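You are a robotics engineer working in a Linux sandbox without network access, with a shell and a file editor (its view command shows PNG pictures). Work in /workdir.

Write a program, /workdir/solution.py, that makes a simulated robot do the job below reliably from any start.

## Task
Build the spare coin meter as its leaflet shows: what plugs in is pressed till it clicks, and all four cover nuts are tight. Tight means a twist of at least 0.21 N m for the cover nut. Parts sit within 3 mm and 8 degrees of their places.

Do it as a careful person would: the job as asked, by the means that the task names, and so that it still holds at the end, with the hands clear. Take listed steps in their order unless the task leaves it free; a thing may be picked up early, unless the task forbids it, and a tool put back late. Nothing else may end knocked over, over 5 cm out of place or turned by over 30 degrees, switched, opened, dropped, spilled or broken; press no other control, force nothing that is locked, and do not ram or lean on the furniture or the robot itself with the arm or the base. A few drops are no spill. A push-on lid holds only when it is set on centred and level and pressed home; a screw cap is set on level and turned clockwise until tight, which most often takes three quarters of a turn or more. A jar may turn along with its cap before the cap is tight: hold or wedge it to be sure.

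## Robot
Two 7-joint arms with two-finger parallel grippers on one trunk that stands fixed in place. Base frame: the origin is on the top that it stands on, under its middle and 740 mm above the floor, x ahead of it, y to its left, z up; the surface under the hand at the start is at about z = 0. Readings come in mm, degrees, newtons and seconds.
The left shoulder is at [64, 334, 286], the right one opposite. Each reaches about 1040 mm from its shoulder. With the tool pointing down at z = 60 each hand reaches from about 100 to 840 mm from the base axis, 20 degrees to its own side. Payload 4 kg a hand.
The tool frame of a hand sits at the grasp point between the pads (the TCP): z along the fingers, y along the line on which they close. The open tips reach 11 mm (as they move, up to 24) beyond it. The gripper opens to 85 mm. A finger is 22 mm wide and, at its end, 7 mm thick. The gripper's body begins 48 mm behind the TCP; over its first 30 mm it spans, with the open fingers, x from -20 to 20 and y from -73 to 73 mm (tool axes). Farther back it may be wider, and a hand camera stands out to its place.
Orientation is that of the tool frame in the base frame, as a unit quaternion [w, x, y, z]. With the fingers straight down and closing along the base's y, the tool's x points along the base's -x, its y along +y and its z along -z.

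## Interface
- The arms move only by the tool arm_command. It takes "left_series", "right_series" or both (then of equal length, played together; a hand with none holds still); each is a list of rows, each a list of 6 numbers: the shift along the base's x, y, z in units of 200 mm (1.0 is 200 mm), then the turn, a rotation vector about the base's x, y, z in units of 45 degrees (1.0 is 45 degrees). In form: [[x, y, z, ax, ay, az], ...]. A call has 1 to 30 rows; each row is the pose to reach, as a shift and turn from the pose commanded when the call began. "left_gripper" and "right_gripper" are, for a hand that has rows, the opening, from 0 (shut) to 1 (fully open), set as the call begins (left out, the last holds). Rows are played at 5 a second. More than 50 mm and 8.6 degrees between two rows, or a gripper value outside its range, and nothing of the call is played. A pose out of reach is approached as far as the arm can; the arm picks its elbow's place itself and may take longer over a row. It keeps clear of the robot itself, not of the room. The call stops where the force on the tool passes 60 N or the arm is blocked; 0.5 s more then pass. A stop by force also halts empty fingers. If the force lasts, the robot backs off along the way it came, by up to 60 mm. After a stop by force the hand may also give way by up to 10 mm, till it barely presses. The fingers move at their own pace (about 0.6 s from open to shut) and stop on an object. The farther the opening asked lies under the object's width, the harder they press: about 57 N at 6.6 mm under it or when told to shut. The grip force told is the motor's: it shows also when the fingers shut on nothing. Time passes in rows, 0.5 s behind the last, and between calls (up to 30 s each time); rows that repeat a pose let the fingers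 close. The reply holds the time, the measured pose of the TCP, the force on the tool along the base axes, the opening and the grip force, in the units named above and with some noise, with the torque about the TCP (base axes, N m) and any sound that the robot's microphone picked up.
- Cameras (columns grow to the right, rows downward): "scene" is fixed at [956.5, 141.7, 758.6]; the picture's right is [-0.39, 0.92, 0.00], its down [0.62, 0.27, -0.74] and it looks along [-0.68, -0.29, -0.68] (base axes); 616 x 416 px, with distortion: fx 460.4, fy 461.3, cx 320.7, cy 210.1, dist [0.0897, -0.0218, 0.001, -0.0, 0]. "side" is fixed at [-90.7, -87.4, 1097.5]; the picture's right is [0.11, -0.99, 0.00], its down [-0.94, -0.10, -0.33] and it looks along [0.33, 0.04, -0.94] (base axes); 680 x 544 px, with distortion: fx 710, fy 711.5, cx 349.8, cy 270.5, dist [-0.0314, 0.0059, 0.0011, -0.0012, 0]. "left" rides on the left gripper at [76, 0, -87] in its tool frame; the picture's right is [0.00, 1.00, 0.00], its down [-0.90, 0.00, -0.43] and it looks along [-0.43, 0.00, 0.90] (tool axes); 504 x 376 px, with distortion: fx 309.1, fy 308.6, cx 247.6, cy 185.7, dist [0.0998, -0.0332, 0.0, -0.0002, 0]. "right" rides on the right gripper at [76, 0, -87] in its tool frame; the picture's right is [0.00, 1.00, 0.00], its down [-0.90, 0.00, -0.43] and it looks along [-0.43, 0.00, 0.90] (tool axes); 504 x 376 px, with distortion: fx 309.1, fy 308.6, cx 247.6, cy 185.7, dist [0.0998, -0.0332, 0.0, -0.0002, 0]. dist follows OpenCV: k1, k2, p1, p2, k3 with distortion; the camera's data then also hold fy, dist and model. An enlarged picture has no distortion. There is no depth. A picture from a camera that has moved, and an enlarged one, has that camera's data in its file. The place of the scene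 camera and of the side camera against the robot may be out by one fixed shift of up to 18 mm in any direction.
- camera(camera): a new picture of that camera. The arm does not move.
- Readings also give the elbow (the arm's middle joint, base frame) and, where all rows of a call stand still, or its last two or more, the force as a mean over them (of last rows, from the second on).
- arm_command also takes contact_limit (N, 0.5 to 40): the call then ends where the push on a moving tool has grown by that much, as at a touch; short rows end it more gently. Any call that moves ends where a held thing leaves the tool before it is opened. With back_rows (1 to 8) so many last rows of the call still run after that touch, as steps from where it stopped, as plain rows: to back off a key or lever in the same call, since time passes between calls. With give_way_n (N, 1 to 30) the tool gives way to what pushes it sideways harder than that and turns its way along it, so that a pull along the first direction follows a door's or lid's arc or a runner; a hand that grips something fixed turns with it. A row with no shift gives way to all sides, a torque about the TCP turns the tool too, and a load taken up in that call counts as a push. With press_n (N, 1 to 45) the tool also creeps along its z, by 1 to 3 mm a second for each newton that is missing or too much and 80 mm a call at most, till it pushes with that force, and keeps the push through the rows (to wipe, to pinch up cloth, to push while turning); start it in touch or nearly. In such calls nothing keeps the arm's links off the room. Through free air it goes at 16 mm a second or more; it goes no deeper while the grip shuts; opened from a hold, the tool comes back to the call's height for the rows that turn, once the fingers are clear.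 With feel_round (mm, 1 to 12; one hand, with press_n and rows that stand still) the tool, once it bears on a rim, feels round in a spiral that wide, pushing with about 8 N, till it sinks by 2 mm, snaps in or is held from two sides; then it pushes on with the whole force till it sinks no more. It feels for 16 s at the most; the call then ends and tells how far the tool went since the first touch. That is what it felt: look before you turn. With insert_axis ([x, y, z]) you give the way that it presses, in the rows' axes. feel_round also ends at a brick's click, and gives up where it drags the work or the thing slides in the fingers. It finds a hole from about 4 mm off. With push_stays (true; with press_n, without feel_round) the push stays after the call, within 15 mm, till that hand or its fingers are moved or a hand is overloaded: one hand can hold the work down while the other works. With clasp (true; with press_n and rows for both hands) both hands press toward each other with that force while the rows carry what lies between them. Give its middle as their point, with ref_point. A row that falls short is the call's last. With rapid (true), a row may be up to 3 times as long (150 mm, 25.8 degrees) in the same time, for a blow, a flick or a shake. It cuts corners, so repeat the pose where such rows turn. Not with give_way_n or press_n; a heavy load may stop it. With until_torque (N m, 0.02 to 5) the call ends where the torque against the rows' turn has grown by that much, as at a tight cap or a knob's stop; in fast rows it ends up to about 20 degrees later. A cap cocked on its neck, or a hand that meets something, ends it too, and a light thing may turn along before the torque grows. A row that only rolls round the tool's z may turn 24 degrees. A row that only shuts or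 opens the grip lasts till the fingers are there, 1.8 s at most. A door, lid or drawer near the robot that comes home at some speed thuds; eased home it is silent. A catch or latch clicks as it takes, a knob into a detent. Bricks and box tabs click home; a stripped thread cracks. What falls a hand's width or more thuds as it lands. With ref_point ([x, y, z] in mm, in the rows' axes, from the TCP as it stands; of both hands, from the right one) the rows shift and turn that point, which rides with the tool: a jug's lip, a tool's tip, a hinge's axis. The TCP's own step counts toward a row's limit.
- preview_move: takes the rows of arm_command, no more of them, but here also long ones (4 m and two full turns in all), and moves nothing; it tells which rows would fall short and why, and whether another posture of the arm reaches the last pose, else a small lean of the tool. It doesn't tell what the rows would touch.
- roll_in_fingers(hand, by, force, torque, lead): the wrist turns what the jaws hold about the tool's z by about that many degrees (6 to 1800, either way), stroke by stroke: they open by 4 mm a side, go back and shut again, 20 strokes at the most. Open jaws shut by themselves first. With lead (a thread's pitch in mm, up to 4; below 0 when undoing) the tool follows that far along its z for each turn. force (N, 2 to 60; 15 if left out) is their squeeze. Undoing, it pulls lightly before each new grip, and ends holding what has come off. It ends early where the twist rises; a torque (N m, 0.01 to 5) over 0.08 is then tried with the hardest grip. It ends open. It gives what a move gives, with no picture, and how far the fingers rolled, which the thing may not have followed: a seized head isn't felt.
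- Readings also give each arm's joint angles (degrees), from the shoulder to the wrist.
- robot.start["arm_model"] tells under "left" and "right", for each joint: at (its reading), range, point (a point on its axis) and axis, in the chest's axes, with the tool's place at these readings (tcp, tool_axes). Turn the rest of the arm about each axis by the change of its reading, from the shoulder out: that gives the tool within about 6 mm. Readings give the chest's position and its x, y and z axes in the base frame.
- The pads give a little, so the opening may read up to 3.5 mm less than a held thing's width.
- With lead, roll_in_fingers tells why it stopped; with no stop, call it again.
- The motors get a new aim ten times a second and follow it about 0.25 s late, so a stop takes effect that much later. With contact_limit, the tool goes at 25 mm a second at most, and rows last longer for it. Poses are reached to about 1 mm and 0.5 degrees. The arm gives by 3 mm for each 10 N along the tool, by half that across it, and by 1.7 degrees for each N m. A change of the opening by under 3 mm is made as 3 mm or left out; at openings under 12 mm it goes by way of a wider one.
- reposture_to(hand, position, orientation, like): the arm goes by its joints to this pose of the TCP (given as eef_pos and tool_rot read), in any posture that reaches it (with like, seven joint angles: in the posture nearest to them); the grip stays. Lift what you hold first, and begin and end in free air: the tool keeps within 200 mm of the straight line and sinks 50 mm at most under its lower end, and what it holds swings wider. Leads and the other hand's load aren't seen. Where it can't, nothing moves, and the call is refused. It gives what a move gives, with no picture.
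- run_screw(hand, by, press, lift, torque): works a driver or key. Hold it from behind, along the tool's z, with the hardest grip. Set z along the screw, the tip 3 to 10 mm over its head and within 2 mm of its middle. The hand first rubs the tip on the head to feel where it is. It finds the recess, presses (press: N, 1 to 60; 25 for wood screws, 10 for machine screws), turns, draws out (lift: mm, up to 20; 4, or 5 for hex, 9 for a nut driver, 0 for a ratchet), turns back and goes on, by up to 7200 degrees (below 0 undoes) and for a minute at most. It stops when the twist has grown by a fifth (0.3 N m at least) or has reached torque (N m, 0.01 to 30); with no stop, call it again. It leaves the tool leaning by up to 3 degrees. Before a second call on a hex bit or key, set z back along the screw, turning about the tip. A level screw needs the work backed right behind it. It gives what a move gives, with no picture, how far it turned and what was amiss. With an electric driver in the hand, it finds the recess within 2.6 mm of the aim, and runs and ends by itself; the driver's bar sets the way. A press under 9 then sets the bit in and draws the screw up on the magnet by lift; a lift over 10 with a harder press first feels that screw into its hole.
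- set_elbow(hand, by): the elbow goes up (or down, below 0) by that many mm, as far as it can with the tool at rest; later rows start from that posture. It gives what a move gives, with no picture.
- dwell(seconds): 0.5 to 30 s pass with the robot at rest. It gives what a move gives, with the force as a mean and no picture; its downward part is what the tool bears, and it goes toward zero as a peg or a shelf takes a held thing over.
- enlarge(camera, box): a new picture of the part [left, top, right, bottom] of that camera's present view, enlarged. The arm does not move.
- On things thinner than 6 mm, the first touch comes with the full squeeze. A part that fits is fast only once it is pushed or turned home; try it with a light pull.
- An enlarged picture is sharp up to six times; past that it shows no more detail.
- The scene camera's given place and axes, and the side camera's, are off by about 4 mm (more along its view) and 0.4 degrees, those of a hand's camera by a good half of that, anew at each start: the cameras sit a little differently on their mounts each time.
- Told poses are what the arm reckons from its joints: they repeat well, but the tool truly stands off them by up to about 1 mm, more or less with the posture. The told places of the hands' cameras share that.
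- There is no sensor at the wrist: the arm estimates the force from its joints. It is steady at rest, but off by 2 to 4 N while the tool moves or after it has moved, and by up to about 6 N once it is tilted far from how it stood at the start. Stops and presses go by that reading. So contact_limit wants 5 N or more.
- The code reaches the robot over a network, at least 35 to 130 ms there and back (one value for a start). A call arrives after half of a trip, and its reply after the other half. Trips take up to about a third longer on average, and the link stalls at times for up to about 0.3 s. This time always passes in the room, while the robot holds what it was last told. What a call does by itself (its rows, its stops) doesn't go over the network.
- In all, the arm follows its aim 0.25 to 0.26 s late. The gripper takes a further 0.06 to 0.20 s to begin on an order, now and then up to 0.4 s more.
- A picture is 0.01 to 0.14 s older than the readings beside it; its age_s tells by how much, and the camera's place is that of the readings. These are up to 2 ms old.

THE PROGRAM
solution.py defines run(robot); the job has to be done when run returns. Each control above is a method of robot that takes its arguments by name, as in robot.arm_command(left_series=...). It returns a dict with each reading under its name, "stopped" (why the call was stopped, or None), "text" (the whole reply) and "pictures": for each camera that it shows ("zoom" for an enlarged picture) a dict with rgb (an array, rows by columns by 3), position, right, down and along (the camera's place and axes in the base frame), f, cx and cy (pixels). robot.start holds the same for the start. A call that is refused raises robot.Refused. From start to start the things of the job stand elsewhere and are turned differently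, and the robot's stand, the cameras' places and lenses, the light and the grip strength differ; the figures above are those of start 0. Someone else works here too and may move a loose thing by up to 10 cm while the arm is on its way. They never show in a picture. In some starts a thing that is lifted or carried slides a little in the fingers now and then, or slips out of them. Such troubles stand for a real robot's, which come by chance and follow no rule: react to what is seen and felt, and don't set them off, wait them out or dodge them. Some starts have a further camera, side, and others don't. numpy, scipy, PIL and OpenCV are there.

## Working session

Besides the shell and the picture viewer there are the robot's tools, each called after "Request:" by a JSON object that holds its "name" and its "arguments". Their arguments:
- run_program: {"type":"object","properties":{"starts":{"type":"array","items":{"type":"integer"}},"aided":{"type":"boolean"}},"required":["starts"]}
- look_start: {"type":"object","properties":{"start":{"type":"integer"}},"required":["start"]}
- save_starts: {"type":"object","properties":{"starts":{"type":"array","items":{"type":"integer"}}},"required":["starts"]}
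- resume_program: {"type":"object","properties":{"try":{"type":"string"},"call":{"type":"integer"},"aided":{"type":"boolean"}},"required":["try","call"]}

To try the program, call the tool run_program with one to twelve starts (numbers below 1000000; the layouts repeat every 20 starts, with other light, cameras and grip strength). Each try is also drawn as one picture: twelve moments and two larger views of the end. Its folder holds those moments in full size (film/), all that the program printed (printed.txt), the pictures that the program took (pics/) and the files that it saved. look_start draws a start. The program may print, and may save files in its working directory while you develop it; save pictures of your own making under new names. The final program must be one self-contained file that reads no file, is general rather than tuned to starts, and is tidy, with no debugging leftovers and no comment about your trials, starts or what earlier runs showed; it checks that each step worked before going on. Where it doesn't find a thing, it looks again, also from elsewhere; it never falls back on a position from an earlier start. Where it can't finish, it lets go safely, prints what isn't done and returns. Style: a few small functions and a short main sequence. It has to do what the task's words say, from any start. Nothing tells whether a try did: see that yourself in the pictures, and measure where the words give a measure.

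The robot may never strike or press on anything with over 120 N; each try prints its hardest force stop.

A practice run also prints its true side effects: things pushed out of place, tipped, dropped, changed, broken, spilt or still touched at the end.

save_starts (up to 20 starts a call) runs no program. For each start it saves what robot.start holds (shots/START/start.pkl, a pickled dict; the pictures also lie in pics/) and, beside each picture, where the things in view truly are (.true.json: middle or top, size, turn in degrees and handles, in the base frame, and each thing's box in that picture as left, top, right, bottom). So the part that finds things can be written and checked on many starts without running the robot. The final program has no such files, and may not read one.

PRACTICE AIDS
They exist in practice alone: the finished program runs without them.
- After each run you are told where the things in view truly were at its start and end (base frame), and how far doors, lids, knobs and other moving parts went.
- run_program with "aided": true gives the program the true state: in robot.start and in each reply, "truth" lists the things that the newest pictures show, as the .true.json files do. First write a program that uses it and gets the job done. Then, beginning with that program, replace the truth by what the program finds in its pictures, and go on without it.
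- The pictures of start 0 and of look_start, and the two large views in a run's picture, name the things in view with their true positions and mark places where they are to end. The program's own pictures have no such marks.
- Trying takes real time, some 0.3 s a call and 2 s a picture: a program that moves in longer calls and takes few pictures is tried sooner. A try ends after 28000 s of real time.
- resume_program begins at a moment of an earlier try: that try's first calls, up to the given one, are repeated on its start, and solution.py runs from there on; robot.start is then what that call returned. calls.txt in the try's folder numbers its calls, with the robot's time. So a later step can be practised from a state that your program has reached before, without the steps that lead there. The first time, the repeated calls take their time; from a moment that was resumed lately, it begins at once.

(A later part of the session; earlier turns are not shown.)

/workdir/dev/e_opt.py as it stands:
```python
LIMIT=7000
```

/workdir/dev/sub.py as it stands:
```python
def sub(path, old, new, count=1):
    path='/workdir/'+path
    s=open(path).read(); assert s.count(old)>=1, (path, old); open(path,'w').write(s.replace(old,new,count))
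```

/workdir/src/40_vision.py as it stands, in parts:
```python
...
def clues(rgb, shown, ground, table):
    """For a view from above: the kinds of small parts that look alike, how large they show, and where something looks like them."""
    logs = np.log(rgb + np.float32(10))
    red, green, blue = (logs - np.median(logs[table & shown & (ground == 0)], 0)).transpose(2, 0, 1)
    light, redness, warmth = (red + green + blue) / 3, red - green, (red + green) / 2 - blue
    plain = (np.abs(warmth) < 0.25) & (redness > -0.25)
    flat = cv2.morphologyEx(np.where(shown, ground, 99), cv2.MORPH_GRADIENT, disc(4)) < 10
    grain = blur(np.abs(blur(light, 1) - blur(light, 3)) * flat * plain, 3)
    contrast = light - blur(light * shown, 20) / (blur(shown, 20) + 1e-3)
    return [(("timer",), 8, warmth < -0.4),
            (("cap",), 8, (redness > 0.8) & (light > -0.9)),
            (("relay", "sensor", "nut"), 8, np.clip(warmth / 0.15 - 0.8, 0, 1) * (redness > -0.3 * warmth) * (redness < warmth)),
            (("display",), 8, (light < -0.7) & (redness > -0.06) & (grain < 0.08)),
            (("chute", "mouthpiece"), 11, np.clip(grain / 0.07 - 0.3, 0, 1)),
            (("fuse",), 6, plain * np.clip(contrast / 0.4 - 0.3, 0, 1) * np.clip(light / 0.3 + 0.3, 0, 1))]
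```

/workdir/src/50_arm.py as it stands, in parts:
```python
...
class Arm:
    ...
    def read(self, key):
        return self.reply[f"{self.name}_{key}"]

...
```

```bash
cd /workdir; cat src/70_plan.py src/80_work.py
```

```text
# ---------------------------------------------------------------- how to take hold of a part, and where to bring it

REGRIP = 6                                      # the cost of setting a part down on its way
STEEPEST = 62                                   # how far the tool may lean


@functools.cache
def grips(kind, awkward):
    """The proper ways to hold a part: poses of the tool in its frame, their widths, how poor each is, and how far off its middle."""
    shape, found, height = SHAPES[kind], [], SHAPES[kind].corners()[..., 2].max()
    depths, offsets = ((6, 3, 0, -3, -6), (0, -5, 5, -10, 10)) if awkward else ((6, 3, 0, -3), (0,))
    for axis, pitch, twist, depth, offset in itertools.product(HOLDS[kind][2], range(0, 360, 10), (0, 180), depths, offsets):
        middle, size = (Z * height / 2, (8, 8, height)) if axis == "z" else HOLDS[kind][:2]
        R = {"x": turn(Z, 90), "y": np.eye(4), "z": turn(X, 90)}[axis] @ DOWN @ turn(Y, pitch) @ turn(Z, twist)
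        width = round(size["xyz".index(axis)])
        G = at(R, middle) @ shift(offset, 0, depth - tip_depth(width))
        x, _, z = carry(inverse(G), middle + lattice((1 - np.abs(R[:3, 1]).round()) * size / 2, 2)).T
        on_pad = (np.abs(x) < 10) & (z < tip_depth(width) - 2)
        hand = carry(G, np.vstack([finger_skin(width + 4), palm_skin(width)]))
        if on_pad.sum() > min(15, 0.15 * len(on_pad)) and shape.distance(hand).min() > 1:
            found.append((G, width, (6 - depth + abs(offset)) / 6 + 2 * (axis == "z") + width / 60, offset))
    return tuple(map(np.array, zip(*found)))


def pinches(part):
    """Like grips, the rough ways to take a part as it lies: wherever it does not taper much between the pads."""
    points, found = carry(part.pose, part.shape.skin(min(part.shape.span / 30, 3))), []
    for yaw, roll, pitch in itertools.product(range(0, 180, 10), (0, -20, 20), (0, -20, 20, -40, 40)):
        T = at(turn(Z, yaw) @ DOWN @ turn(X, roll) @ turn(Y, pitch), part.middle)
        x, y, z = carry(inverse(T), points).T
        for offset, tip in itertools.product(range(-12, 13, 4), z.min() + np.arange(6, 34, 3)):
            inside = np.minimum(11 - np.abs(x - offset), tip - z)
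            held, well_held = y[inside > 0], y[inside > 3]
            if len(well_held) and np.ptp(held) < min(np.ptp(well_held) + 4, 76):
                width = int(np.ptp(held)) + 1
                G = inverse(part.pose) @ T @ shift(offset, (held.min() + held.max()) / 2, tip - tip_depth(width))
                found += [(G @ turn(Z, a), width, 4 * (np.ptp(held) - np.ptp(well_held)) + abs(offset) / 4 + 30 / (tip - z.min())) for a in (0, 180)]
    return tuple(map(np.array, zip(*found)))


def alike(kind, T):
    """The poses in which a part lies just as it does at T."""
    if kind in ROUND:
        return np.array([T @ turn(Z, heading(T[2, :3]) + a) for a in range(-90, 270, 15)])
    return np.array([T] if kind in ONE_WAY else [T, T @ turn(Z, 180)])


def free_spots(world, part, relief):
    """Flat places on the table with much room round them, rather near the part and in reach of both arms."""
    points = PLAN[::10, ::10][~footprints([world.meter], 0)[::10, ::10]]
    points = points[world.within(points, -40, 440) & (points[:, 0] > 100) & (length(np.abs(points) - (60, 330, 0)) > 220)]
    reach = part.shape.span / 2 + 2
    heights = relief.under(points[:, None] + lattice((reach, reach, 0), 4))
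    room = cv2.distanceTransform(np.uint8(relief.heights < 12), cv2.DIST_L2, 5)[tuple(relief.cells(points).T[::-1])]
    worth = np.minimum(room, 100) - length(points - part.middle) / 10 - length(points - world.meter.middle) / 20
    worth -= 50 * (length(np.abs(points) - (60, -330, 0)) > 670)
    worth[(np.ptp(heights, axis=1) > 0.5) | (heights.max(1) > 12)] = -np.inf
    while worth.max() > -np.inf:
        k = worth.argmax()
        yield points[k] + Z * heights[k].max()
        worth[length(points - points[k]) < 70] = -np.inf


def upright(poses):
    return poses[..., 2, 2] > 0.95


def rests(part):
    """The orientations in which a part can be set down: as it lies, upright, and on a side between the two."""
    turns = [np.eye(4)]
    if part.pose[2, 2] < 0.8 and part.kind not in LARGE:
        turns += [turn(X, 90)] + [turn(Y, -90)] * (part.kind in ("timer", "relay"))
    return [at(part.pose, 0), *(R for R in turns if angle(alike(part.kind, part.pose)[:, 2, :3], R[2, :3]).min() > 5)]


def stands(part, spots):
    """The pose that a part has, and all the poses in which it can be set down on these spots."""
    turns = [turn(Z, yaw) @ R for R in rests(part) for yaw in range(0, 360, 30)]
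    return np.array([part.pose, *(part.shape.standing(R, spot) for spot in spots for R in turns)])


class Plan:
    """The cheapest way for a part to its seat: directly, or by way of the table, where it is taken anew.

    Where no proper grip fits, it is a rough plan that only brings the part out to a free place."""

    def __init__(self, world, part, step):
        others, part.pose = world.others(part), alike(part.kind, part.pose)[0]
        self.part, self.arms, self.reliefs = part, world.arms, {margin: Relief(others, margin) for margin in (1, 2, 7)}
        self.seats, self.rough = shift(*step.seat) @ alike(part.kind, np.eye(4)), False
        spots = list(itertools.islice(free_spots(world, part, self.reliefs[2]), 10))
        if not (self.route(world.meter, spots, False) or self.route(world.meter, spots[:5], True)) and (choices := pinches(part)):
            self.rough, self.direct = True, False
            self.values[1:] = np.minimum(self.values[1:], 50) + angle(self.places[1:, 2, :3], part.pose[2, :3])
            self.choose(part.pose[None], *choices, True)

    def route(self, meter, spots, awkward):
        """Looks for a way with proper grips. An awkward one may hold the part off its middle, and leaves the fingers less room."""
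        choices, widths, poor, offsets = grips(self.part.kind, awkward)
        self.places = stands(self.part, spots)
        onward = direct = self.costs(meter.pose @ self.seats, choices, widths, 8, True)[0].min(1) + np.where(offsets, np.inf, 0)
        staged = self.costs(self.places, choices, widths, STEEPEST, awkward)[0]
        for _ in range(3):
            self.values = REGRIP * (2 - upright(self.places)) + (staged + onward[:, None] + poor).min((0, 2))
            self.values[0] += 100
            onward = np.minimum(direct, (staged + self.values[:, None]).min(1))
        chosen = self.choose(alike(self.part.kind, self.part.pose), choices, widths, onward + poor, awkward)
        self.direct = direct[chosen] < np.inf and upright(self.pose)
        return self.cost < 100 and self.opening > self.width + 5

    def choose(self, poses, choices, widths, more, tight):
        """Settles on the arm and the grip with the least cost, given what more each will cost. Gives their numbers."""
        cost, openings = self.costs(poses, choices, widths, STEEPEST, tight)
        cost += more[..., None, :] + np.array([arm is not self.part.seen_by for arm in self.arms])[:, None, None]
        a, p, g = np.unravel_index(cost.argmin(), cost.shape)
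        self.cost, self.arm, self.pose = cost[a, p, g], self.arms[a], poses[p]
        self.grip, self.width, self.opening = choices[g], widths[g], openings[p, g]
        return a, g

    def leeway(self, tools, width, tight):
        """For tool poses, how much wider the fingers have room to open: up to 24 mm, and 0 where the hand does not fit."""
        near, gap = (self.reliefs[1], -1) if tight else (self.reliefs[2], 0.5)
        stroke = (max(width - 12, 0), width + 3) if self.rough else (width,)
        checks = [*((near, finger_skin(w), gap - 1.5 * tight, 0) for w in stroke), (self.reliefs[7], palm_skin(width + 12), 3 - 2 * tight, int(tight)),
                  (near, finger_skin(width + 3) - 25 * Z, gap, 3 * tight), *((near, finger_skin(width + e), gap, e) for e in (6, 12, 18, 24))]
        found = np.zeros(len(tools))
        for free in np.array_split(np.arange(len(tools)), 1 + len(tools) // 2000):
            for relief, skin, least, leeway in checks:
                free = free[relief.gap(skin @ tools[free, :3, :3].transpose(0, 2, 1) + tools[free, None, :3, 3]) > least]
                found[free] = leeway
        return found

    def costs(self, poses, choices, widths, steepest, tight):
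        """For each arm, pose of the part and grip, the cost of holding it so; and how far to open the fingers there."""
        cost, openings = np.full((2, len(poses), len(choices)), np.inf), np.zeros((len(poses), len(choices)))
        leans = angle(poses[:, None, 2, :3], -choices[:, :3, 2])
        for width in set(widths):
            p, g = np.nonzero((leans < steepest) & (widths == width))
            tools = poses[p] @ choices[g]
            leeway = self.leeway(tools, width, tight)
            ease = np.where(leeway > 0, 24 / (leeway + 1) + (leans[p, g] / 45) ** 2 + 4 * np.abs(tools[:, 2, 1]), np.inf)
            cost[:, p, g] = [ease + arm.strain(tools) for arm in self.arms]
            openings[p, g] = width + np.maximum(3 + leeway / 2, 4)
        return cost, openings

    def best(self, poses, values, steepest):
        """The best of these poses for the part as it is held now: its cost, its number, and how far to open the fingers there."""
        cost, openings = self.costs(poses, self.arm.grip[None], np.array([self.width]), steepest, True)
        cost = cost[self.arms.index(self.arm), :, 0] + values
        return cost.min(), cost.argmin(), openings[cost.argmin(), 0]


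# ---------------------------------------------------------------- the work

ATTEMPTS = 24                                   # how often a part is picked up, or looked for, before giving up
HOVER = 12                                      # how high a part is held over where it would first touch


def confirm(world, arm, part):
    """Makes sure from just over a part that it lies as it should. Gives the small move that it shows."""
    views, others, points = [arm.picture(part.middle, part.shape.span + 40)], world.others(part), part.shape.edges[:, 0]
    T = capture(part.shape, part.pose, views, others, (6, 6, 0), 1)
    found = fit(part.shape, T, views, others, (2, 1.2, 0.8), (30, 30, 5, 0, 0, 100))
    if found.count < 25:
        return np.eye(4)
    if found.share < 0.33 or length(carry(found.pose, points) - carry(part.pose, points)).max() > 4.5:
        raise Trouble(f"the {part.kind} does not lie as it should")
    return found.pose @ inverse(part.pose)


def check_hold(arm):
    """Measures whether the part has slid or swung in the fingers."""
    shape = arm.held.shape.moved(inverse(arm.grip))
    views = [arm.picture(carry(arm.tool, shape.middle), shape.span + 20).from_tool()]
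    starts = np.eye(4), capture(shape, np.eye(4), views, Shape(), (0, 0, 12), 0.8)
    still, slid = (fit(shape, T, views, Shape(), (1.5, 1, 0.7), (1e3, 20, 1e3, 50, 100, 10)) for T in starts)
    arm.grip = arm.grip @ inverse((slid if slid.share > still.share + 0.05 else still).pose)


def pick(world, part, plan):
    arm, T = plan.arm, plan.pose @ plan.grip
    world.make_way(arm)
    arm.travel(T @ shift(z=-45), plan.opening, [T])
    T = confirm(world, arm, part) @ T
    arm.glide(T @ shift(z=-30), T)
    arm.move([arm.tool], 0)
    if not (2 if plan.rough else plan.width - 4.5) < arm.read("width") < plan.width + 4.5:
        arm.let_go(plan.opening)
        raise Trouble(f"the fingers did not close on the {part.kind}")
    arm.held, arm.grip = part, plan.grip @ shift(*(inverse(T) @ arm.tool)[:3, 3] * (1, 0, 1))
    arm.rise(70)


def set_down(plan):
    """Stands the held part on the table, where it can best be taken anew."""
    arm, values = plan.arm, np.minimum(plan.values, 200)
    for _ in range(4):
        cost, k, opening = plan.best(plan.places, values, STEEPEST + 4)
        if arm.held and cost < np.inf:
            with contextlib.suppress(Trouble):
                arm.travel(shift(z=HOVER) @ plan.places[k] @ arm.grip, onward=[plan.places[k] @ arm.grip])
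                break
            values[length(plan.places[:, :3, 3] - plan.places[k, :3, 3]) < 30] = np.inf
    if arm.held:
        for _ in range(12):
            arm.press(8, 6)
            if arm.read("contact_force")[2] > 5:
                break
        arm.let_go(opening)


def sight(world, arm, step, views):
    """Takes one more view of the seat, and corrects where the meter stands by the edges round the seat."""
    meter, radius = world.meter, SHAPES[step.kind].span / 2 + 30
    views.append(arm.picture(carry(meter.pose, np.array(step.seat)), 2 * radius))
    if arm.held:
        views[-1].blind += solid([arm.held.body])
    shape, others = meter.shape.detail(step.seat, radius), world.others(meter, arm.held)
    T = capture(shape, meter.pose, views, others, (6, 6, 0), 1)
    found = fit(shape, T, views, others, (2, 1.2, 0.8), (1e4, 1e4, 1e3, 0, 0, 5))
    if found.count > 40 and found.share < 0.3:
        meter.seen_by = None
        raise Trouble(f"the seat of the {step.kind} is not where it was")
    if found.count > 40:
        meter.pose = found.pose


def sight_seat(world, arm, step, seat, grip):
    """Measures a seat from beside and from just over it, with the tool turned as it will be there."""
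    views = []
    for back, height in ((60, 90), (0, step.entry + HOVER)):
        T = world.meter.pose @ seat @ grip
        arm.travel(shift(z=height) @ T @ shift(x=-back), onward=[T])
        sight(world, arm, step, views)


def press(arm, step, goal, feel):
    """Lines the held part up over its seat and presses it down. Gives how many mm it stays too high."""
    check_hold(arm)
    arm.settle(shift(z=step.entry + 4) @ goal @ arm.grip)
    arm.press(step.push, feel=feel)
    arm.ease()
    if "snap" not in arm.heard:
        check_hold(arm)
    return (arm.tool @ inverse(arm.grip) - goal)[2, 3]


def push_home(arm, part):
    """Presses on a part that stands in its socket with the shut fingers, harder and harder. Tells whether it clicked."""
    top = np.append(part.middle[:2], part.body.corners()[..., 2].max())
    arm.move([arm.tool], 0)
    arm.settle(at(swing(arm.tool[:3, 2], -Z) @ arm.tool, top + Z * (tip_depth(0) + 5)))
    arm.press(10, 8)
    arm.press(45)
    for _ in range(8):
        if "snap" not in arm.heard and arm.read("contact_force")[2] < 54:
            arm.play([shift(z=-2) @ arm.tool])
    arm.ease()
    arm.rise(15)
    return "snap" in arm.heard


def tighten(arm):
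    """Runs a nut down its stud. Tells whether it got tight; one that jams in its first turns is undone."""
    arm.held, turns = None, 0
    for _ in range(6):
        arm.take(arm.robot.roll_in_fingers(hand=arm.name, by=1800, torque=NUT_TORQUE, lead=NUT_PITCH))
        turns += arm.reply.get("fingers rolled", 0) / 360
        if "rose to the torque" in arm.reply["text"]:
            for _ in range(2 * (turns < 3)):
                arm.take(arm.robot.roll_in_fingers(hand=arm.name, by=-900, lead=-NUT_PITCH))
            return turns >= 3
    return False


def insert(world, arm, step, seat, opening):
    """Brings the held part home in its seat and lets go of it. Tells whether it is home."""
    if step.kind == "cover":
        arm.travel(shift(z=step.entry + HOVER) @ world.meter.pose @ seat @ arm.grip)
    else:
        sight_seat(world, arm, step, seat, arm.grip)
    part, goal, arm.heard = arm.held, world.meter.pose @ seat, ""
    for feel in (0, 3):
        proud = press(arm, step, goal, feel)
        if "snap" in arm.heard or (-step.caught if step.clicks else -3) < proud < step.caught:
            break
        arm.rise(max(step.entry + HOVER - proud, HOVER))
    else:
        return False
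    tight = step.kind == "nut" and tighten(arm)
    arm.let_go(opening)
    if step.kind == "nut":
        return tight
    if step.clicks:
        return "snap" in arm.heard or push_home(arm, part)
    part.pose = at(goal, np.append(part.pose[:2, 3], goal[2, 3]))
    confirm(world, arm, part)
    return True


def prepare(world, step):
    """Chooses the step's part and a plan for it, and has the arm that is to move it measure the part and the meter."""
    parts = [part for part in world.parts if part.kind == step.kind]
    if not all(thing.found for thing in (world.meter, *parts)):
        world.survey()
    if not all(part.found for part in parts):
        raise Trouble(f"the {step.kind} was not found")
    part = min(parts, key=lambda part: length(part.middle - world.meter.middle))
    arm = part.seen_by or world.arm_near(part.middle)
    for _ in range(3):
        if part.seen_by is not arm:
            world.examine(part, arm)
        plan = Plan(world, part, step)
        arm = plan.arm
        if part.seen_by is arm or plan.cost == np.inf:
            break
    part.seen_by = None
    if plan.cost == np.inf:
        raise Trouble(f"there is no way to take hold of the {step.kind}")
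    if world.meter.seen_by is not arm:
        world.examine(world.meter, arm)
    return part, plan


def handle(world, step):
    """Takes the step's part to its seat, or to a place on the way there. Tells whether it is home."""
    part, plan = prepare(world, step)
    arm = plan.arm
    if step.kind == "cover":
        sight_seat(world, arm, step, plan.seats[0], plan.grip)
    try:
        pick(world, part, plan)
        cost, k, opening = plan.best(world.meter.pose @ plan.seats, 0, 12)
        if plan.direct and cost < np.inf:
            if not insert(world, arm, step, plan.seats[k], opening):
                raise Trouble(f"the {part.kind} did not go home")
            world.parts.remove(part)
            world.meter.shape += part.shape.moved(plan.seats[k])
            return True
    finally:
        if arm.held:
            set_down(plan)


def carry_out(robot, world, step):
    """Tells whether the step could be done. Where it keeps failing, everything is looked for anew."""
    troubles = 0
    for _ in range(ATTEMPTS):
        try:
            if handle(world, step):
                return True
        except (Trouble, robot.Refused) as trouble:
            print(f"{step.kind}: {trouble}")
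            troubles += 1
            for thing in world.things:
                thing.found &= troubles % 5 > 0


def run(robot):
    world = World(robot)
    while world.parts and carry_out(robot, world, STEPS[-len(world.parts)]):
        pass
    for arm in world.arms:
        with contextlib.suppress(Trouble, robot.Refused):
            arm.park()
    if world.parts:
        print("Not done:", ", ".join(part.kind for part in world.parts))
```

```bash
cd /workdir; cp src/40_vision.py /tmp/v.py
for rule in "(light < -0.55) \& (redness - warmth > 0.015) \& (grain < 0.08)" "(light < -0.6) \& (redness - warmth > 0) \& (grain < 0.08)" "np.clip(-light / 0.3 - 1.3, 0, 1) * np.clip((redness - warmth) / 0.05 + 0.2, 0, 1) * (grain < 0.08)"; do
cp /tmp/v.py src/40_vision.py
python3 - "$rule" <<'E'
import sys
exec(open('/workdir/dev/sub.py').read())
sub('src/40_vision.py','(light < -0.7) & (redness > -0.06) & (grain < 0.08)',sys.argv[1].replace('\\&','&'))
E
./mk.sh dev/e_log.py dev/e_opt.py >/dev/null; echo "== $rule"; dev/par.sh dev/cl2.py | grep -v " 0  $" | grep -v " 0 *$"
done; cp /tmp/v.py src/40_vision.py; cat dev/cl.py | head -30
```

```text
== (light < -0.55) \& (redness - warmth > 0.015) \& (grain < 0.08)
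43 1 rel[,358,-165] 
52 4 chu[,420,-381] chu=fus chu[,328,-130] chu[,434,-393] 
total 5
032_start103 1 rel[,362,-165] 
44 1 rel[,358,-362] 
67 3 rel[,440,-315] rel[,358,-366] rel[,458,-312] 
total 5
== (light < -0.6) \& (redness - warmth > 0) \& (grain < 0.08)
43 1 rel[,358,-165] 
52 4 chu[,420,-381] chu=fus chu[,328,-130] chu[,434,-393] 
total 5
032_start103 1 rel[,362,-165] 
44 1 rel[,358,-362] 
67 3 rel[,440,-315] rel[,358,-366] rel[,458,-312] 
total 5
== np.clip(-light / 0.3 - 1.3, 0, 1) * np.clip((redness - warmth) / 0.05 + 0.2, 0, 1) * (grain < 0.08)
43 1 rel[,358,-165] 
52 4 chu[,420,-381] chu=fus chu[,328,-130] chu[,434,-393] 
total 5
032_start103 1 rel[,362,-165] 
44 1 rel[,358,-362] 
67 3 rel[,440,-315] rel[,358,-366] rel[,458,-312] 
total 5
# dataset of draped composites with truth -> dev/comps.pkl
exec(open('/workdir/dev/st.py').read())
import json
W={**pickle.load(open('/workdir/dev/worldB0.pkl','rb')),**pickle.load(open('/workdir/dev/worldB1.pkl','rb'))}
TR={s%20:W[s][3] for s in W}
def run_views(run):
    w=state(run,states(run)[1]['calls']); V=[]
    for f in sorted(glob.glob(f'/workdir/runs/{run}/pics/*_zoom.json'),key=lambda f:int(f.split('/')[-1].split('_')[0])):
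        p=json.load(open(f))
        if p['f']<400:
            p['rgb']=cv2.imread(f[:-4]+'png')[:,:,::-1].copy(); arm=w.arms[len(V)//7]
            told=np.vstack([np.transpose([p[k] for k in ("right","down","along","position")]),(0,0,0,1)])@inverse(CAMERA)
            tool=shift(*np.median(arm.offsets,0))@told
            V.append(View(p,tool@CAMERA@arm.mount,(fingers(85)+palm(85)).moved(tool),tool))
            if len(V)==14: return V
def sets():
    for run in sorted(glob.glob('/workdir/runs/03[0-9]_start*')+glob.glob('/workdir/runs/04[0-9]_start*')):
        run=run.split('/')[-1]
        if run.startswith('031') or not os.path.exists(f'/workdir/runs/{run}/states.pkl') or states(run)[0]['calls']>0: continue
        yield run,int(run.split('start')[1])%20,lambda:run_views(run)
    for s in STARTS: yield str(s),s%20,lambda:[mkview(p) for p in load(s)[1]['survey']]
import os
if __name__=='__main__':
    out={}
    for i,(name,lay,get) in enumerate(sets()):
        if i%2!=int(sys.argv[1]): continue
        V=get(); w=World(NoRobot())
        for th in w.things:
            if th.kind in LARGE: w.find_large(th,V)
        w.find_bench(V)
```

```bash
cd /workdir; python3 - <<'E'
exec(open('/workdir/dev/sub.py').read())
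sub('src/40_vision.py','(light < -0.7) & (redness > -0.06) & (grain < 0.08)','np.clip(-light / 0.3 - 1.3, 0, 1) * np.clip((redness - warmth) / 0.05 + 0.2, 0, 1) * (grain < 0.08)')
E
./mk.sh dev/e_log.py dev/e_opt.py; cat dev/e_opt.py; cat mk.sh; cat dev/e_log.py; cp solution.py dev/sol_034.py; (dev/par.sh dev/p5.py 10 > /tmp/p5.txt 2>&1 &)
```

```text
LIMIT=7000
#!/bin/bash
cd /workdir
cat src/*.py "$@" > solution.py


# ================= development hooks
import pickle, time, traceback, os
np.set_printoptions(precision=1, suppress=True, linewidth=200)
NAMES = {'spare meter case': 'case', 'circuit board': 'board', 'meter cover': 'cover', 'timer module': 'timer', 'relay': 'relay', 'meter fuse': 'fuse', 'display module': 'display', 'coin sensor': 'sensor', 'coin chute': 'chute', 'token box': 'token box', 'cover nut': 'nut', 'coin mouthpiece': 'mouthpiece', 'start button cap': 'cap'}
class D: t = 0; n = 0; calls = 0; fits = []; truth = {}; world = None; t0 = time.time(); first = None; k = 0
def opt(k, d): return globals().get(k, d)
def say(*a): print(f'[{D.t:6.0f} c{D.calls} r{time.time() - D.t0:.0f}]', *a, flush=True)
class Spy:
    def __init__(self, robot): self._r = robot; self.start = robot.start; self.Refused = robot.Refused; self.note(robot.start)
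    def complete(self):
        r = self._r
        if 'right_eef_pos' not in self.start: self.start = r.dwell(seconds=0.5)
        self.start = dict(self.start, pictures={h: (self.start.get('pictures') or {}).get(h) or r.camera(camera=h)['pictures'][h] for h in ('left', 'right')})
        return self
    def note(self, r):
        D.t = r.get('time_s', D.t)
        seen = {}
        for x in r.get('truth') or []:
            if x['name'] in NAMES: seen.setdefault(NAMES[x['name']], []).append(x)
        D.truth.update(seen)
    def __getattr__(self, name):
        f = getattr(self._r, name)
        def g(**k):
            D.calls += 1
            try: r = f(**k)
            except self.Refused as e:
                say('   REFUSED', name, e); raise
            self.note(r)
            if name == 'preview_move' and 'fall short' in r['text']: say('   preview', r['text'][:200], [a.read('joint angles') for a in D.world.arms if a.name + '_series' in k])
            if name in ('arm_command', 'roll_in_fingers', 'reposture_to'):
                h = k.get('hand') or ('left' if 'left_series' in k else 'right')
                extra = [l[:260] for l in r['text'].split('\n') if not l.startswith(('left_', 'right_', 'chest', 'time_s', 'truth')) and l.strip()]
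                extra = [l for l in extra if 'joints allow' not in l and 'stops so far' not in l]
                opts = {a: b for a, b in k.items() if a in ('press_n', 'feel_round', 'by')}
                if extra or opts or name != 'arm_command' or k.get(h + '_gripper') == 0:
                    say('   ', name[:4], h[0], opts or '', np.array(r[h + '_eef_pos']), 'F', r[h + '_contact_force'], 'w', r[h + '_width'], r[h + '_grasp_force'], extra)
            return r
        return g
def terr(kind, T):
    c = carry(T, SHAPES[kind].middle)
    if kind not in D.truth: return ''
    x = min(D.truth[kind], key=lambda x: length(c - x['centre']))
    return f"err {c - x['centre']} tilt {angle(T[:3, 2], Z):.0f}/{x['tilt']} yaw {heading(T[:3, 0]):.1f}/{x['yaw']}"
def plain(o):
    if isinstance(o, Shape): return dict(frames=o.frames, sizes=o.sizes, edges=o.edges.astype('f4'), kinds=o.kinds.astype('f4'))
    if isinstance(o, View): return dict(jpg=cv2.imencode('.jpg', o.rgb, [1, 96])[1], f=o.f, cx=o.centre[0], cy=o.centre[1], pose=o.pose, tool=o.tool, blind=plain(o.blind))
def dump(tag, pose=None, **more):
    if not D.fits: return ''
    shape, T, views, others, found = D.fits[-1] if pose is None else min(D.fits, key=lambda f: np.abs(f[4].pose - pose).sum() - 1e-3 * f[4].share)
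    D.k += 1
    with open('fits.pkl', 'ab') as f:
        pickle.dump(dict(k=D.k, tag=tag, t=D.t, shape=plain(shape), T=T, views=[plain(v) for v in views], others=plain(others), pose=found.pose, share=found.share, count=found.count, **more), f)
    D.fits = []
    return f'#{D.k} share {found.share:.2f} n {found.count} v{len(views)}'
_fit = fit
def fit(shape, T, views, others, *a):
    found = _fit(shape, T, views, others, *a); D.fits.append((shape, T, list(views), others, found)); return found
def change(A, B): return f'{(B - A)[:3, 3]} {rotation_vector(B @ inverse(A))}'
def hook(owner, name):
    def deco(w):
        f = getattr(owner, name) if owner else globals()[name]
        def g(*a, **k): return w(f, *a, **k)
        setattr(owner, name, g) if owner else globals().__setitem__(name, g)
    return deco
@hook(Arm, 'calibrate')
def _(f, arm):
    f(arm); say('calibrate', arm.name, arm.mount[:3, 3], dump('calib'))
@hook(World, 'find_large')
def _(f, w, thing, views):
    D.fits = []; f(w, thing, views); say('large', thing.kind, thing.middle, terr(thing.kind, thing.pose), dump('large ' + thing.kind, thing.pose))
@hook(World, 'identify')
def _(f, w, parts, place, least):
    D.fits = []; r = f(w, parts, place, least)
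    if r: t = next(p for p in parts if p.found); say('identify', t.kind, t.middle, f'tilt {angle(t.pose[:3, 2], Z):.0f}', terr(t.kind, t.pose), dump('identify ' + t.kind, t.pose, foot=place))
    else: say('identify NOTHING', [p.kind for p in parts], place, dump('nothing', max(D.fits, key=lambda f: f[4].share)[4].pose, foot=place) if D.fits else 'no views')
    return r
@hook(World, 'examine')
def _(f, w, thing, arm):
    D.fits = []; T = thing.pose
    try: f(w, thing, arm)
    finally: say('examine', thing.kind, arm.name, change(T, thing.pose), terr(thing.kind, thing.pose), dump('examine ' + thing.kind, thing.pose, before=T))
@hook(None, 'confirm')
def _(f, w, arm, part):
    D.fits = []
    try: return f(w, arm, part)
    finally: say('confirm', part.kind, change(part.pose, D.fits[-1][4].pose) if D.fits else '', dump('confirm ' + part.kind, before=part.pose))
@hook(None, 'check_hold')
def _(f, arm):
    D.fits = []; G = arm.grip
    try: return f(arm)
    finally:
        M = inverse(arm.grip) @ G
        say('hold', change(np.eye(4), M), [round(float(x[4].share), 2) for x in D.fits], terr(arm.held.kind, arm.tool @ inverse(arm.grip)), dump('hold ' + arm.held.kind, M, before=np.eye(4)))
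@hook(None, 'sight')
def _(f, w, arm, step, views):
    D.fits = []; T = w.meter.pose
    try: return f(w, arm, step, views)
    finally: say('sight', change(T @ shift(*step.seat), w.meter.pose @ shift(*step.seat)), dump('sight ' + step.kind, before=T))
@hook(None, 'pick')
def _(f, w, part, plan):
    T = plan.pose @ plan.grip
    say('PICK', part.kind, plan.arm.name, T[:3, 3], f'{"ROUGH " * plan.rough}direct {plan.direct} lean {angle(T[:3, 2], -Z):.0f} cost {plan.cost:.1f} width {plan.width} opening {plan.opening:.0f} strain {plan.arm.strain(T):.1f}')
    return f(w, part, plan)
@hook(None, 'press')
def _(f, arm, step, goal, feel):
    if step.kind in opt('WEAK', ()): step = step._replace(push=12)
    r = f(arm, step, goal, feel); say('PRESS', step.kind, f'feel {feel} proud {r:.1f}', change(goal, arm.tool @ inverse(arm.grip)), arm.heard); return r
@hook(None, 'push_home')
def _(f, arm, part):
    r = f(arm, part); say('PUSH_HOME', part.kind, r); return r
@hook(None, 'tighten')
def _(f, arm):
    if opt('QUICK', 0):
        arm.held = None; arm.take(arm.robot.roll_in_fingers(hand=arm.name, by=QUICK, torque=NUT_TORQUE, lead=NUT_PITCH)); say('keys', [k for k in arm.reply if not k.startswith(('left', 'right'))]); return True
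    r = f(arm); say('TIGHTEN', r); return r
@hook(Arm, 'move')
def _(f, arm, poses, width=None, **o):
    if arm.held and len(poses) > 2:
        for d in opt('DROP', []):
            if d[0] == arm.held.kind and d[1] >= 0:
                d[1] -= 1
                if d[1] < 0:
                    k = max(1, int(len(poses) * min(1, d[2]))); f(arm, poses[:k]); poses = poses[k - 1:]; say('INJECTED DROP', arm.held.kind, arm.held.middle)
                    for g in (1, 0): arm.robot.arm_command(**{arm.name + '_series': [[0] * 6] * 3, arm.name + '_gripper': g})
                break
    return f(arm, poses, width, **o)
@hook(Arm, 'settle')
def _(f, arm, T, tries=4):
    f(arm, T, tries)
    if tries > 1 or mismatch(arm.tool, T)[0] > 3: say('    settled', change(T, arm.tool), arm.read('joint angles'))
@hook(Arm, 'let_go')
def _(f, arm, opening):
    p = arm.held; T = arm.tool; f(arm, opening); say('LET GO', f'opening {opening:.0f} lean {angle(T[:3, 2], -Z):.0f}', (p.kind, p.middle) if p else '')
def freeze(w):
    th = lambda t: (t.kind, t.pose, t.found, t.seen_by and t.seen_by.name, plain(t.shape) if t.kind == 'case' else None)
    return dict(calls=D.calls, steps=len(w.parts), meter=th(w.meter), bench=list(map(th, w.bench)), parts=list(map(th, w.parts)), arms=[(a.mount, a.offsets, a.out_of_reach) for a in w.arms])
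def thaw(w, s):
    def th(kind, pose, found, by, shape):
        t = Thing(kind, pose); t.found, t.seen_by = found, {a.name: a for a in w.arms}.get(by)
        if shape: t.shape = Shape(**shape)
        return t
    w.meter, w.bench, w.parts = th(*s['meter']), [th(*x) for x in s['bench']], [th(*x) for x in s['parts']]
    for a, x in zip(w.arms, s['arms']):
        a.mount, a.offsets, a.out_of_reach = x; a.room = Relief(ROBOT + w.bench[-1].body, 15, CEILING)
    D.calls = s['calls']
@hook(None, 'handle')
def _(f, w, step):
    with open('states.pkl', 'ab') as fo: pickle.dump(freeze(w), fo)
    say('=====', step.kind, len(STEPS) - len(w.parts))
    if len(STEPS) - len(w.parts) >= opt('STOP', 99) or D.t > opt('LIMIT', 5000): raise KeyboardInterrupt
    r = f(w, step)
    if r and step.kind == 'nut' and opt('QUICK', 0): w.meter.shape.edges[-len(SHAPES['nut'].edges):, 0, 2] += 5
    return r
@hook(World, '__init__')
def _(f, w, robot):
    f(w, robot); D.world = w
    if 'STATE' in globals(): thaw(w, STATE)
    if 'DROPS' in globals():
        g = np.random.default_rng(int(abs(sum(robot.start['left_eef_pos'])) * 10))
        globals()['DROP'] = [[k, 1, round(g.uniform(0.3, 1.2), 2)] for k in g.choice(DROPS[1], DROPS[0], replace=False)]; say('DROP plan', DROP)
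_run = run
def run(robot):
    try: _run(Spy(robot).complete())
    except KeyboardInterrupt: say('stopped early')
    say('END')
```

Request:
{"name": "run_program", "arguments": {"starts": [110,111]}}

```text
start 110: the program ran to its end; ended at 2313 s after 1156 calls; force stops 0; side effects: none; picture: runs/034_start110/film.png
truly, at the start (base frame, mm): spare meter case middle [335.0, 150.0, 34.0], turned -90.0 degrees; circuit board middle [461.0, -78.0, 43.0], turned -90.0 degrees; coin chute middle [501.0, -215.0, 28.0], turned 57.0 degrees; token box middle [362.0, -58.0, 29.0], turned -90.0 degrees; meter cover middle [403.0, 410.0, 32.0], turned -90.0 degrees; relay middle [288.0, -20.0, 21.0], turned -29.0 degrees; timer module middle [404.0, -203.0, 20.0], turned 147.0 degrees; display module middle [302.0, -160.0, 20.0], turned 8.0 degrees; meter fuse middle [453.0, -218.0, 18.0], turned 25.0 degrees; coin sensor middle [347.0, 23.0, 11.0], turned -153.0 degrees; cover nut middle [156.0, 430.0, 7.0], turned 45.0 degrees; cover nut middle [200.0, 518.0, 9.0], turned 11.0 degrees; cover nut middle [214.0, 322.0, 16.0], turned -14.0 degrees; cover nut middle [290.0, 278.0, 9.0], turned 12.0 degrees; start button cap middle [211.0, -35.0, 17.0], turned 139.0 degrees; coin mouthpiece middle [222.0, -210.0, 18.0], turned 83.0 degrees
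truly, at the end (base frame, mm): spare meter case middle [335.0, 150.0, 34.0], turned -90.0 degrees; circuit board middle [387.0, 149.0, 40.0], turned -90.0 degrees; coin chute middle [307.0, 199.0, 25.0], turned 90.0 degrees; token box middle [257.0, 149.0, 26.0], turned -90.0 degrees; meter cover middle [335.0, 149.0, 61.0], turned -90.0 degrees; relay middle [371.0, 197.0, 33.0], turned -90.0 degrees; timer module middle [371.0, 101.0, 33.0], turned -90.0 degrees; display module middle [419.0, 149.0, 33.0], turned 90.0 degrees; meter fuse middle [415.0, 197.0, 32.0], turned -121.0 degrees; coin sensor middle [307.0, 128.0, 21.0], turned -90.0 degrees; cover nut middle [238.0, 63.0, 61.0], turned -110.0 degrees; cover nut middle [432.0, 62.0, 61.0], turned -57.0 degrees; cover nut middle [432.0, 236.0, 61.0], turned -50.0 degrees; cover nut middle [238.0, 237.0, 61.0], turned -20.0 degrees; start button cap middle [417.0, 99.0, 64.0], turned 154.0 degrees; coin mouthpiece middle [308.0, 198.0, 58.0], turned 90.0 degrees
3377] TIGHTEN True
[  2200 c1074 r3379] LET GO opening 43 lean 0 
[  2200 c1074 r3379] ===== mouthpiece 13
[  2211 c1086 r3395] examine mouthpiece left [0.5 0.1 0.9] [ 0.4 -0.4  0. ]  #117 share 0.82 n 669 v3
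[  2211 c1086 r3397] PICK mouthpiece left [ 222.2 -209.9   37.6] direct True lean 0 cost 3.4 width 22 opening 37 strain 0.7
[  2221 c1091 r3404] confirm mouthpiece [-0.2 -0.3  0. ] [-0.  0.  0.] #118 share 0.80 n 211 v1
[  2225 c1093 r3408]     arm_ l  [ 221.6 -210.4   37.3] F [-1.9, -0.4, 0.9] w 22.0 47.1 []
[  2231 c1098 r3417] sight [-0.3 -0.4  0. ] [ 0.  0. -0.] #119 share 0.62 n 89 v1
[  2235 c1103 r3429] sight [ 0.1 -0.2  0.1] [0. 0. 0.] #120 share 0.59 n 155 v2
[  2235 c1104 r3430] hold [0.  0.  0.1] [-0.  0. -0.] [0.69, 0.69]  #121 share 0.69 n 205 v1
[  2238 c1108 r3441]     settled [ 0.8 -0.   0.4] [-0.1  0.3  0.3] [8.5, 22.5, -24.0, 133.5, 19.4, 27.2, 41.6]
[  2241 c1109 r3458]     arm_ l {'press_n': 45} [307.7 197.8  78. ] F [-3.4, 1.3, 42.9] w 22.0 47.0 ['heard: snap']
[  2243 c1110 r3470]     arm_ l {'press_n': 5} [307.8 197.8  78.1] F [0.6, 0.0, 5.3] w 22.0 46.7 []
[  2243 c1110 r3470] PRESS mouthpiece feel 0 proud 0.2 [ 0.  -0.7  0.2] [-0.1  0.3  0.3] heard: snap
[  2246 c1112 r3478] LET GO opening 37 lean 0 ('mouthpiece', array([307.7, 198.1,  57.2]))
[  2246 c1112 r3478] ===== cap 14
[  2267 c1127 r3506] examine case right [ 0.1  1.2 -1.3] [ 0. -0. -0.]  #122 share 0.49 n 4517 v3
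[  2267 c1127 r3506] PICK cap right [211.3 -34.9  36.7] direct True lean 1 cost 3.8 width 24 opening 39 strain 0.2
[  2282 c1132 r3519] confirm cap [-0.  -0.2  0. ] [0. 0. 0.] #123 share 0.71 n 47 v1
[  2286 c1134 r3522]     arm_ r  [211.6 -36.1  35.7] F [-1.0, -2.5, 2.4] w 23.6 46.6 []
[  2291 c1139 r3530] sight [-0.5  0.1  0. ] [-0. -0. -0.] #124 share 0.45 n 279 v1
[  2294 c1144 r3536] sight [ 0.  -0.   0.2] [-0. -0. -0.] #125 share 0.43 n 384 v2
[  2294 c1145 r3537] hold [-0. -0. -0.] [-0. -0.  0.] [0.59, 0.59]  #126 share 0.59 n 54 v1
[  2298 c1149 r3542]     settled [0.2 0.5 0.8] [ 0.4 -0.5  0.2] [36.0, 48.0, -26.6, 79.0, 23.3, 57.9, 7.8]
[  2301 c1150 r3557]     arm_ r {'press_n': 45} [416.8 100.2  78.3] F [-2.4, -5.0, 43.2] w 23.6 46.9 ['heard: snap']
[  2302 c1151 r3571]     arm_ r {'press_n': 5} [415.8  99.2  78.1] F [1.1, 1.9, 6.4] w 23.6 46.9 []
[  2302 c1151 r3571] PRESS cap feel 0 proud -3.8 [-0.5  0.  -3.8] [-0.2 -1.3  1.3] heard: snap
[  2306 c1153 r3581] LET GO opening 39 lean 1 ('cap', array([416.4,  99.8,  57. ]))
[  2313 c1156 r3587] END

start 111: the program ran to its end; ended at 2439 s after 1257 calls; force stops 0; side effects: none; picture: runs/034_start111/film.png
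truly, at the start (base frame, mm): spare meter case middle [342.0, 11.0, 34.0], turned -84.0 degrees; circuit board middle [461.0, -228.0, 43.0], turned -90.0 degrees; coin chute middle [461.0, -362.0, 28.0], turned -90.0 degrees; token box middle [370.0, -210.0, 29.0], turned 86.0 degrees; meter cover middle [392.0, 269.0, 32.0], turned -87.0 degrees; relay middle [313.0, -146.0, 21.0], turned 98.0 degrees; timer module middle [238.0, -144.0, 20.0], turned -47.0 degrees; display module middle [297.0, -340.0, 24.0], turned -90.0 degrees; meter fuse middle [404.0, -370.0, 18.0], turned -1.0 degrees; coin sensor middle [339.0, -367.0, 18.0], turned -88.0 degrees; cover nut middle [203.0, 343.0, 16.0], turned 23.0 degrees; cover nut middle [51.0, 234.0, 7.0], turned 170.0 degrees; cover nut middle [234.0, 231.0, 16.0], turned -87.0 degrees; cover nut middle [196.0, 175.0, 12.0], turned 76.0 degrees; start button cap middle [197.0, -216.0, 8.0], turned -8.0 degrees; coin mouthpiece middle [268.0, -267.0, 18.0], turned 96.0 degrees
truly, at the end (base frame, mm): spare meter case middle [342.0, 11.0, 34.0], turned -83.0 degrees; circuit board middle [393.0, 16.0, 40.0], turned -84.0 degrees; coin chute middle [308.0, 57.0, 25.0], turned 97.0 degrees; token box middle [264.0, 2.0, 26.0], turned 97.0 degrees; meter cover middle [341.0, 10.0, 61.0], turned -83.0 degrees; relay middle [372.0, 62.0, 33.0], turned 97.0 degrees; timer module middle [382.0, -33.0, 33.0], turned -83.0 degrees; display module middle [425.0, 19.0, 33.0], turned -84.0 degrees; meter fuse middle [416.0, 67.0, 32.0], turned -37.0 degrees; coin sensor middle [316.0, -14.0, 21.0], turned -83.0 degrees; cover nut middle [255.0, -87.0, 61.0], turned -28.0 degrees; cover nut middle [448.0, -65.0, 61.0],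 turned 152.0 degrees; cover nut middle [428.0, 108.0, 61.0], turned -139.0 degrees; cover nut middle [235.0, 86.0, 61.0], turned 4.0 degrees; start button cap middle [428.0, -30.0, 64.0], turned -27.0 degrees; coin mouthpiece middle [308.0, 56.0, 58.0], turned 97.0 degrees
 56.3,  57.5]))
[  2307 c1165 r3578]     arm_ l  [305.9  59.1 114.7] F [2.1, -0.3, 0.7] w 0.0 46.8 []
[  2310 c1169 r3581]     settled [ 0.1 -1.  -0.3] [0.1 0.1 0. ] [33.5, 28.4, -19.3, 117.5, 15.3, 36.5, 20.5]
[  2312 c1170 r3588]     arm_ l {'press_n': 10} [308.   54.7  91.1] F [-0.9, -0.6, 9.7] w 0.0 47.2 []
[  2315 c1171 r3601]     arm_ l {'press_n': 45} [307.8  54.5  89.2] F [-1.7, 1.2, 43.5] w 0.0 48.2 ['heard: snap']
[  2317 c1172 r3607]     arm_ l {'press_n': 5} [307.4  55.9  89.7] F [4.0, -1.1, 5.8] w 0.0 46.6 []
[  2318 c1173 r3609] PUSH_HOME mouthpiece True
[  2318 c1173 r3609] ===== cap 14
[  2328 c1185 r3622] examine cap left [-0.6  0.3 -0.6] [ -1.3  -1.1 -90.8]  #127 share 0.62 n 173 v3
[  2328 c1185 r3626] PICK cap left [ 196.1 -216.5   23.1] ROUGH direct False lean 0 cost 4.2 width 24 opening 39 strain 1.2
[  2342 c1190 r3640] confirm cap [0.7 0.6 0. ] [ 0.  0. -0.] #128 share 0.64 n 50 v1
[  2346 c1192 r3644]     arm_ l  [ 196.  -216.4   24.3] F [0.3, 0.7, 5.2] w 23.4 57.7 []
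[  2356 c1198 r3660]     arm_ l {'press_n': 8} [ 329.7 -194.5   33.2] F [0.6, 0.6, 5.9] w 23.4 57.5 []
[  2359 c1200 r3663] LET GO opening 39 lean 0 ('cap', array([ 330.1, -195.1,   14.9]))
[  2359 c1200 r3663] ===== cap 14
[  2379 c1216 r3684] examine cap right [-0.1  0.3  1.1] [-0.9  1.4 40.1]  #129 share 0.72 n 160 v3
[  2394 c1228 r3709] examine case right [-0.3  0.6  1. ] [-0. -0. -0.]  #130 share 0.55 n 4419 v3
[  2394 c1228 r3709] PICK cap right [ 330.5 -194.3   35.2] direct True lean 1 cost 3.1 width 24 opening 39 strain 0.2
[  2409 c1233 r3722] confirm cap [ 0.3  0.1 -0. ] [0. 0. 0.] #131 share 0.69 n 46 v1
[  2413 c1235 r3726]     arm_ r  [ 330.6 -193.8   34.7] F [0.3, 1.2, 1.5] w 23.4 57.5 []
[  2418 c1240 r3735] sight [0.6 0.2 0.1] [-0. -0.  0.] #132 share 0.49 n 277 v1
[  2421 c1245 r3741] sight [-0.3  0.2  0.2] [-0. -0.  0.] #133 share 0.48 n 376 v2
[  2421 c1246 r3742] hold [ 0. -0.  0.] [ 0.  0. -0.] [0.57, 0.57]  #134 share 0.57 n 45 v1
[  2425 c1250 r3747]     settled [0.5 0.4 0.5] [ 0.1 -0.1  0.3] [40.8, 36.2, 2.7, 97.9, -2.3, 45.7, 44.8]
[  2428 c1251 r3763]     arm_ r {'press_n': 45} [429.1 -28.3  78.5] F [-1.3, -0.5, 45.0] w 23.4 57.6 ['heard: snap']
[  2429 c1252 r3775]     arm_ r {'press_n': 5} [428.3 -29.5  78.5] F [2.2, 2.6, 7.8] w 23.4 57.7 []
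[  2429 c1252 r3775] PRESS cap feel 0 proud -3.0 [-0.  0. -3.] [ 0.7 -0.9 -0. ] heard: snap
[  2433 c1254 r3783] LET GO opening 39 lean 1 ('cap', array([428.6, -29.4,  59.7]))
[  2438 c1257 r3787] END
```

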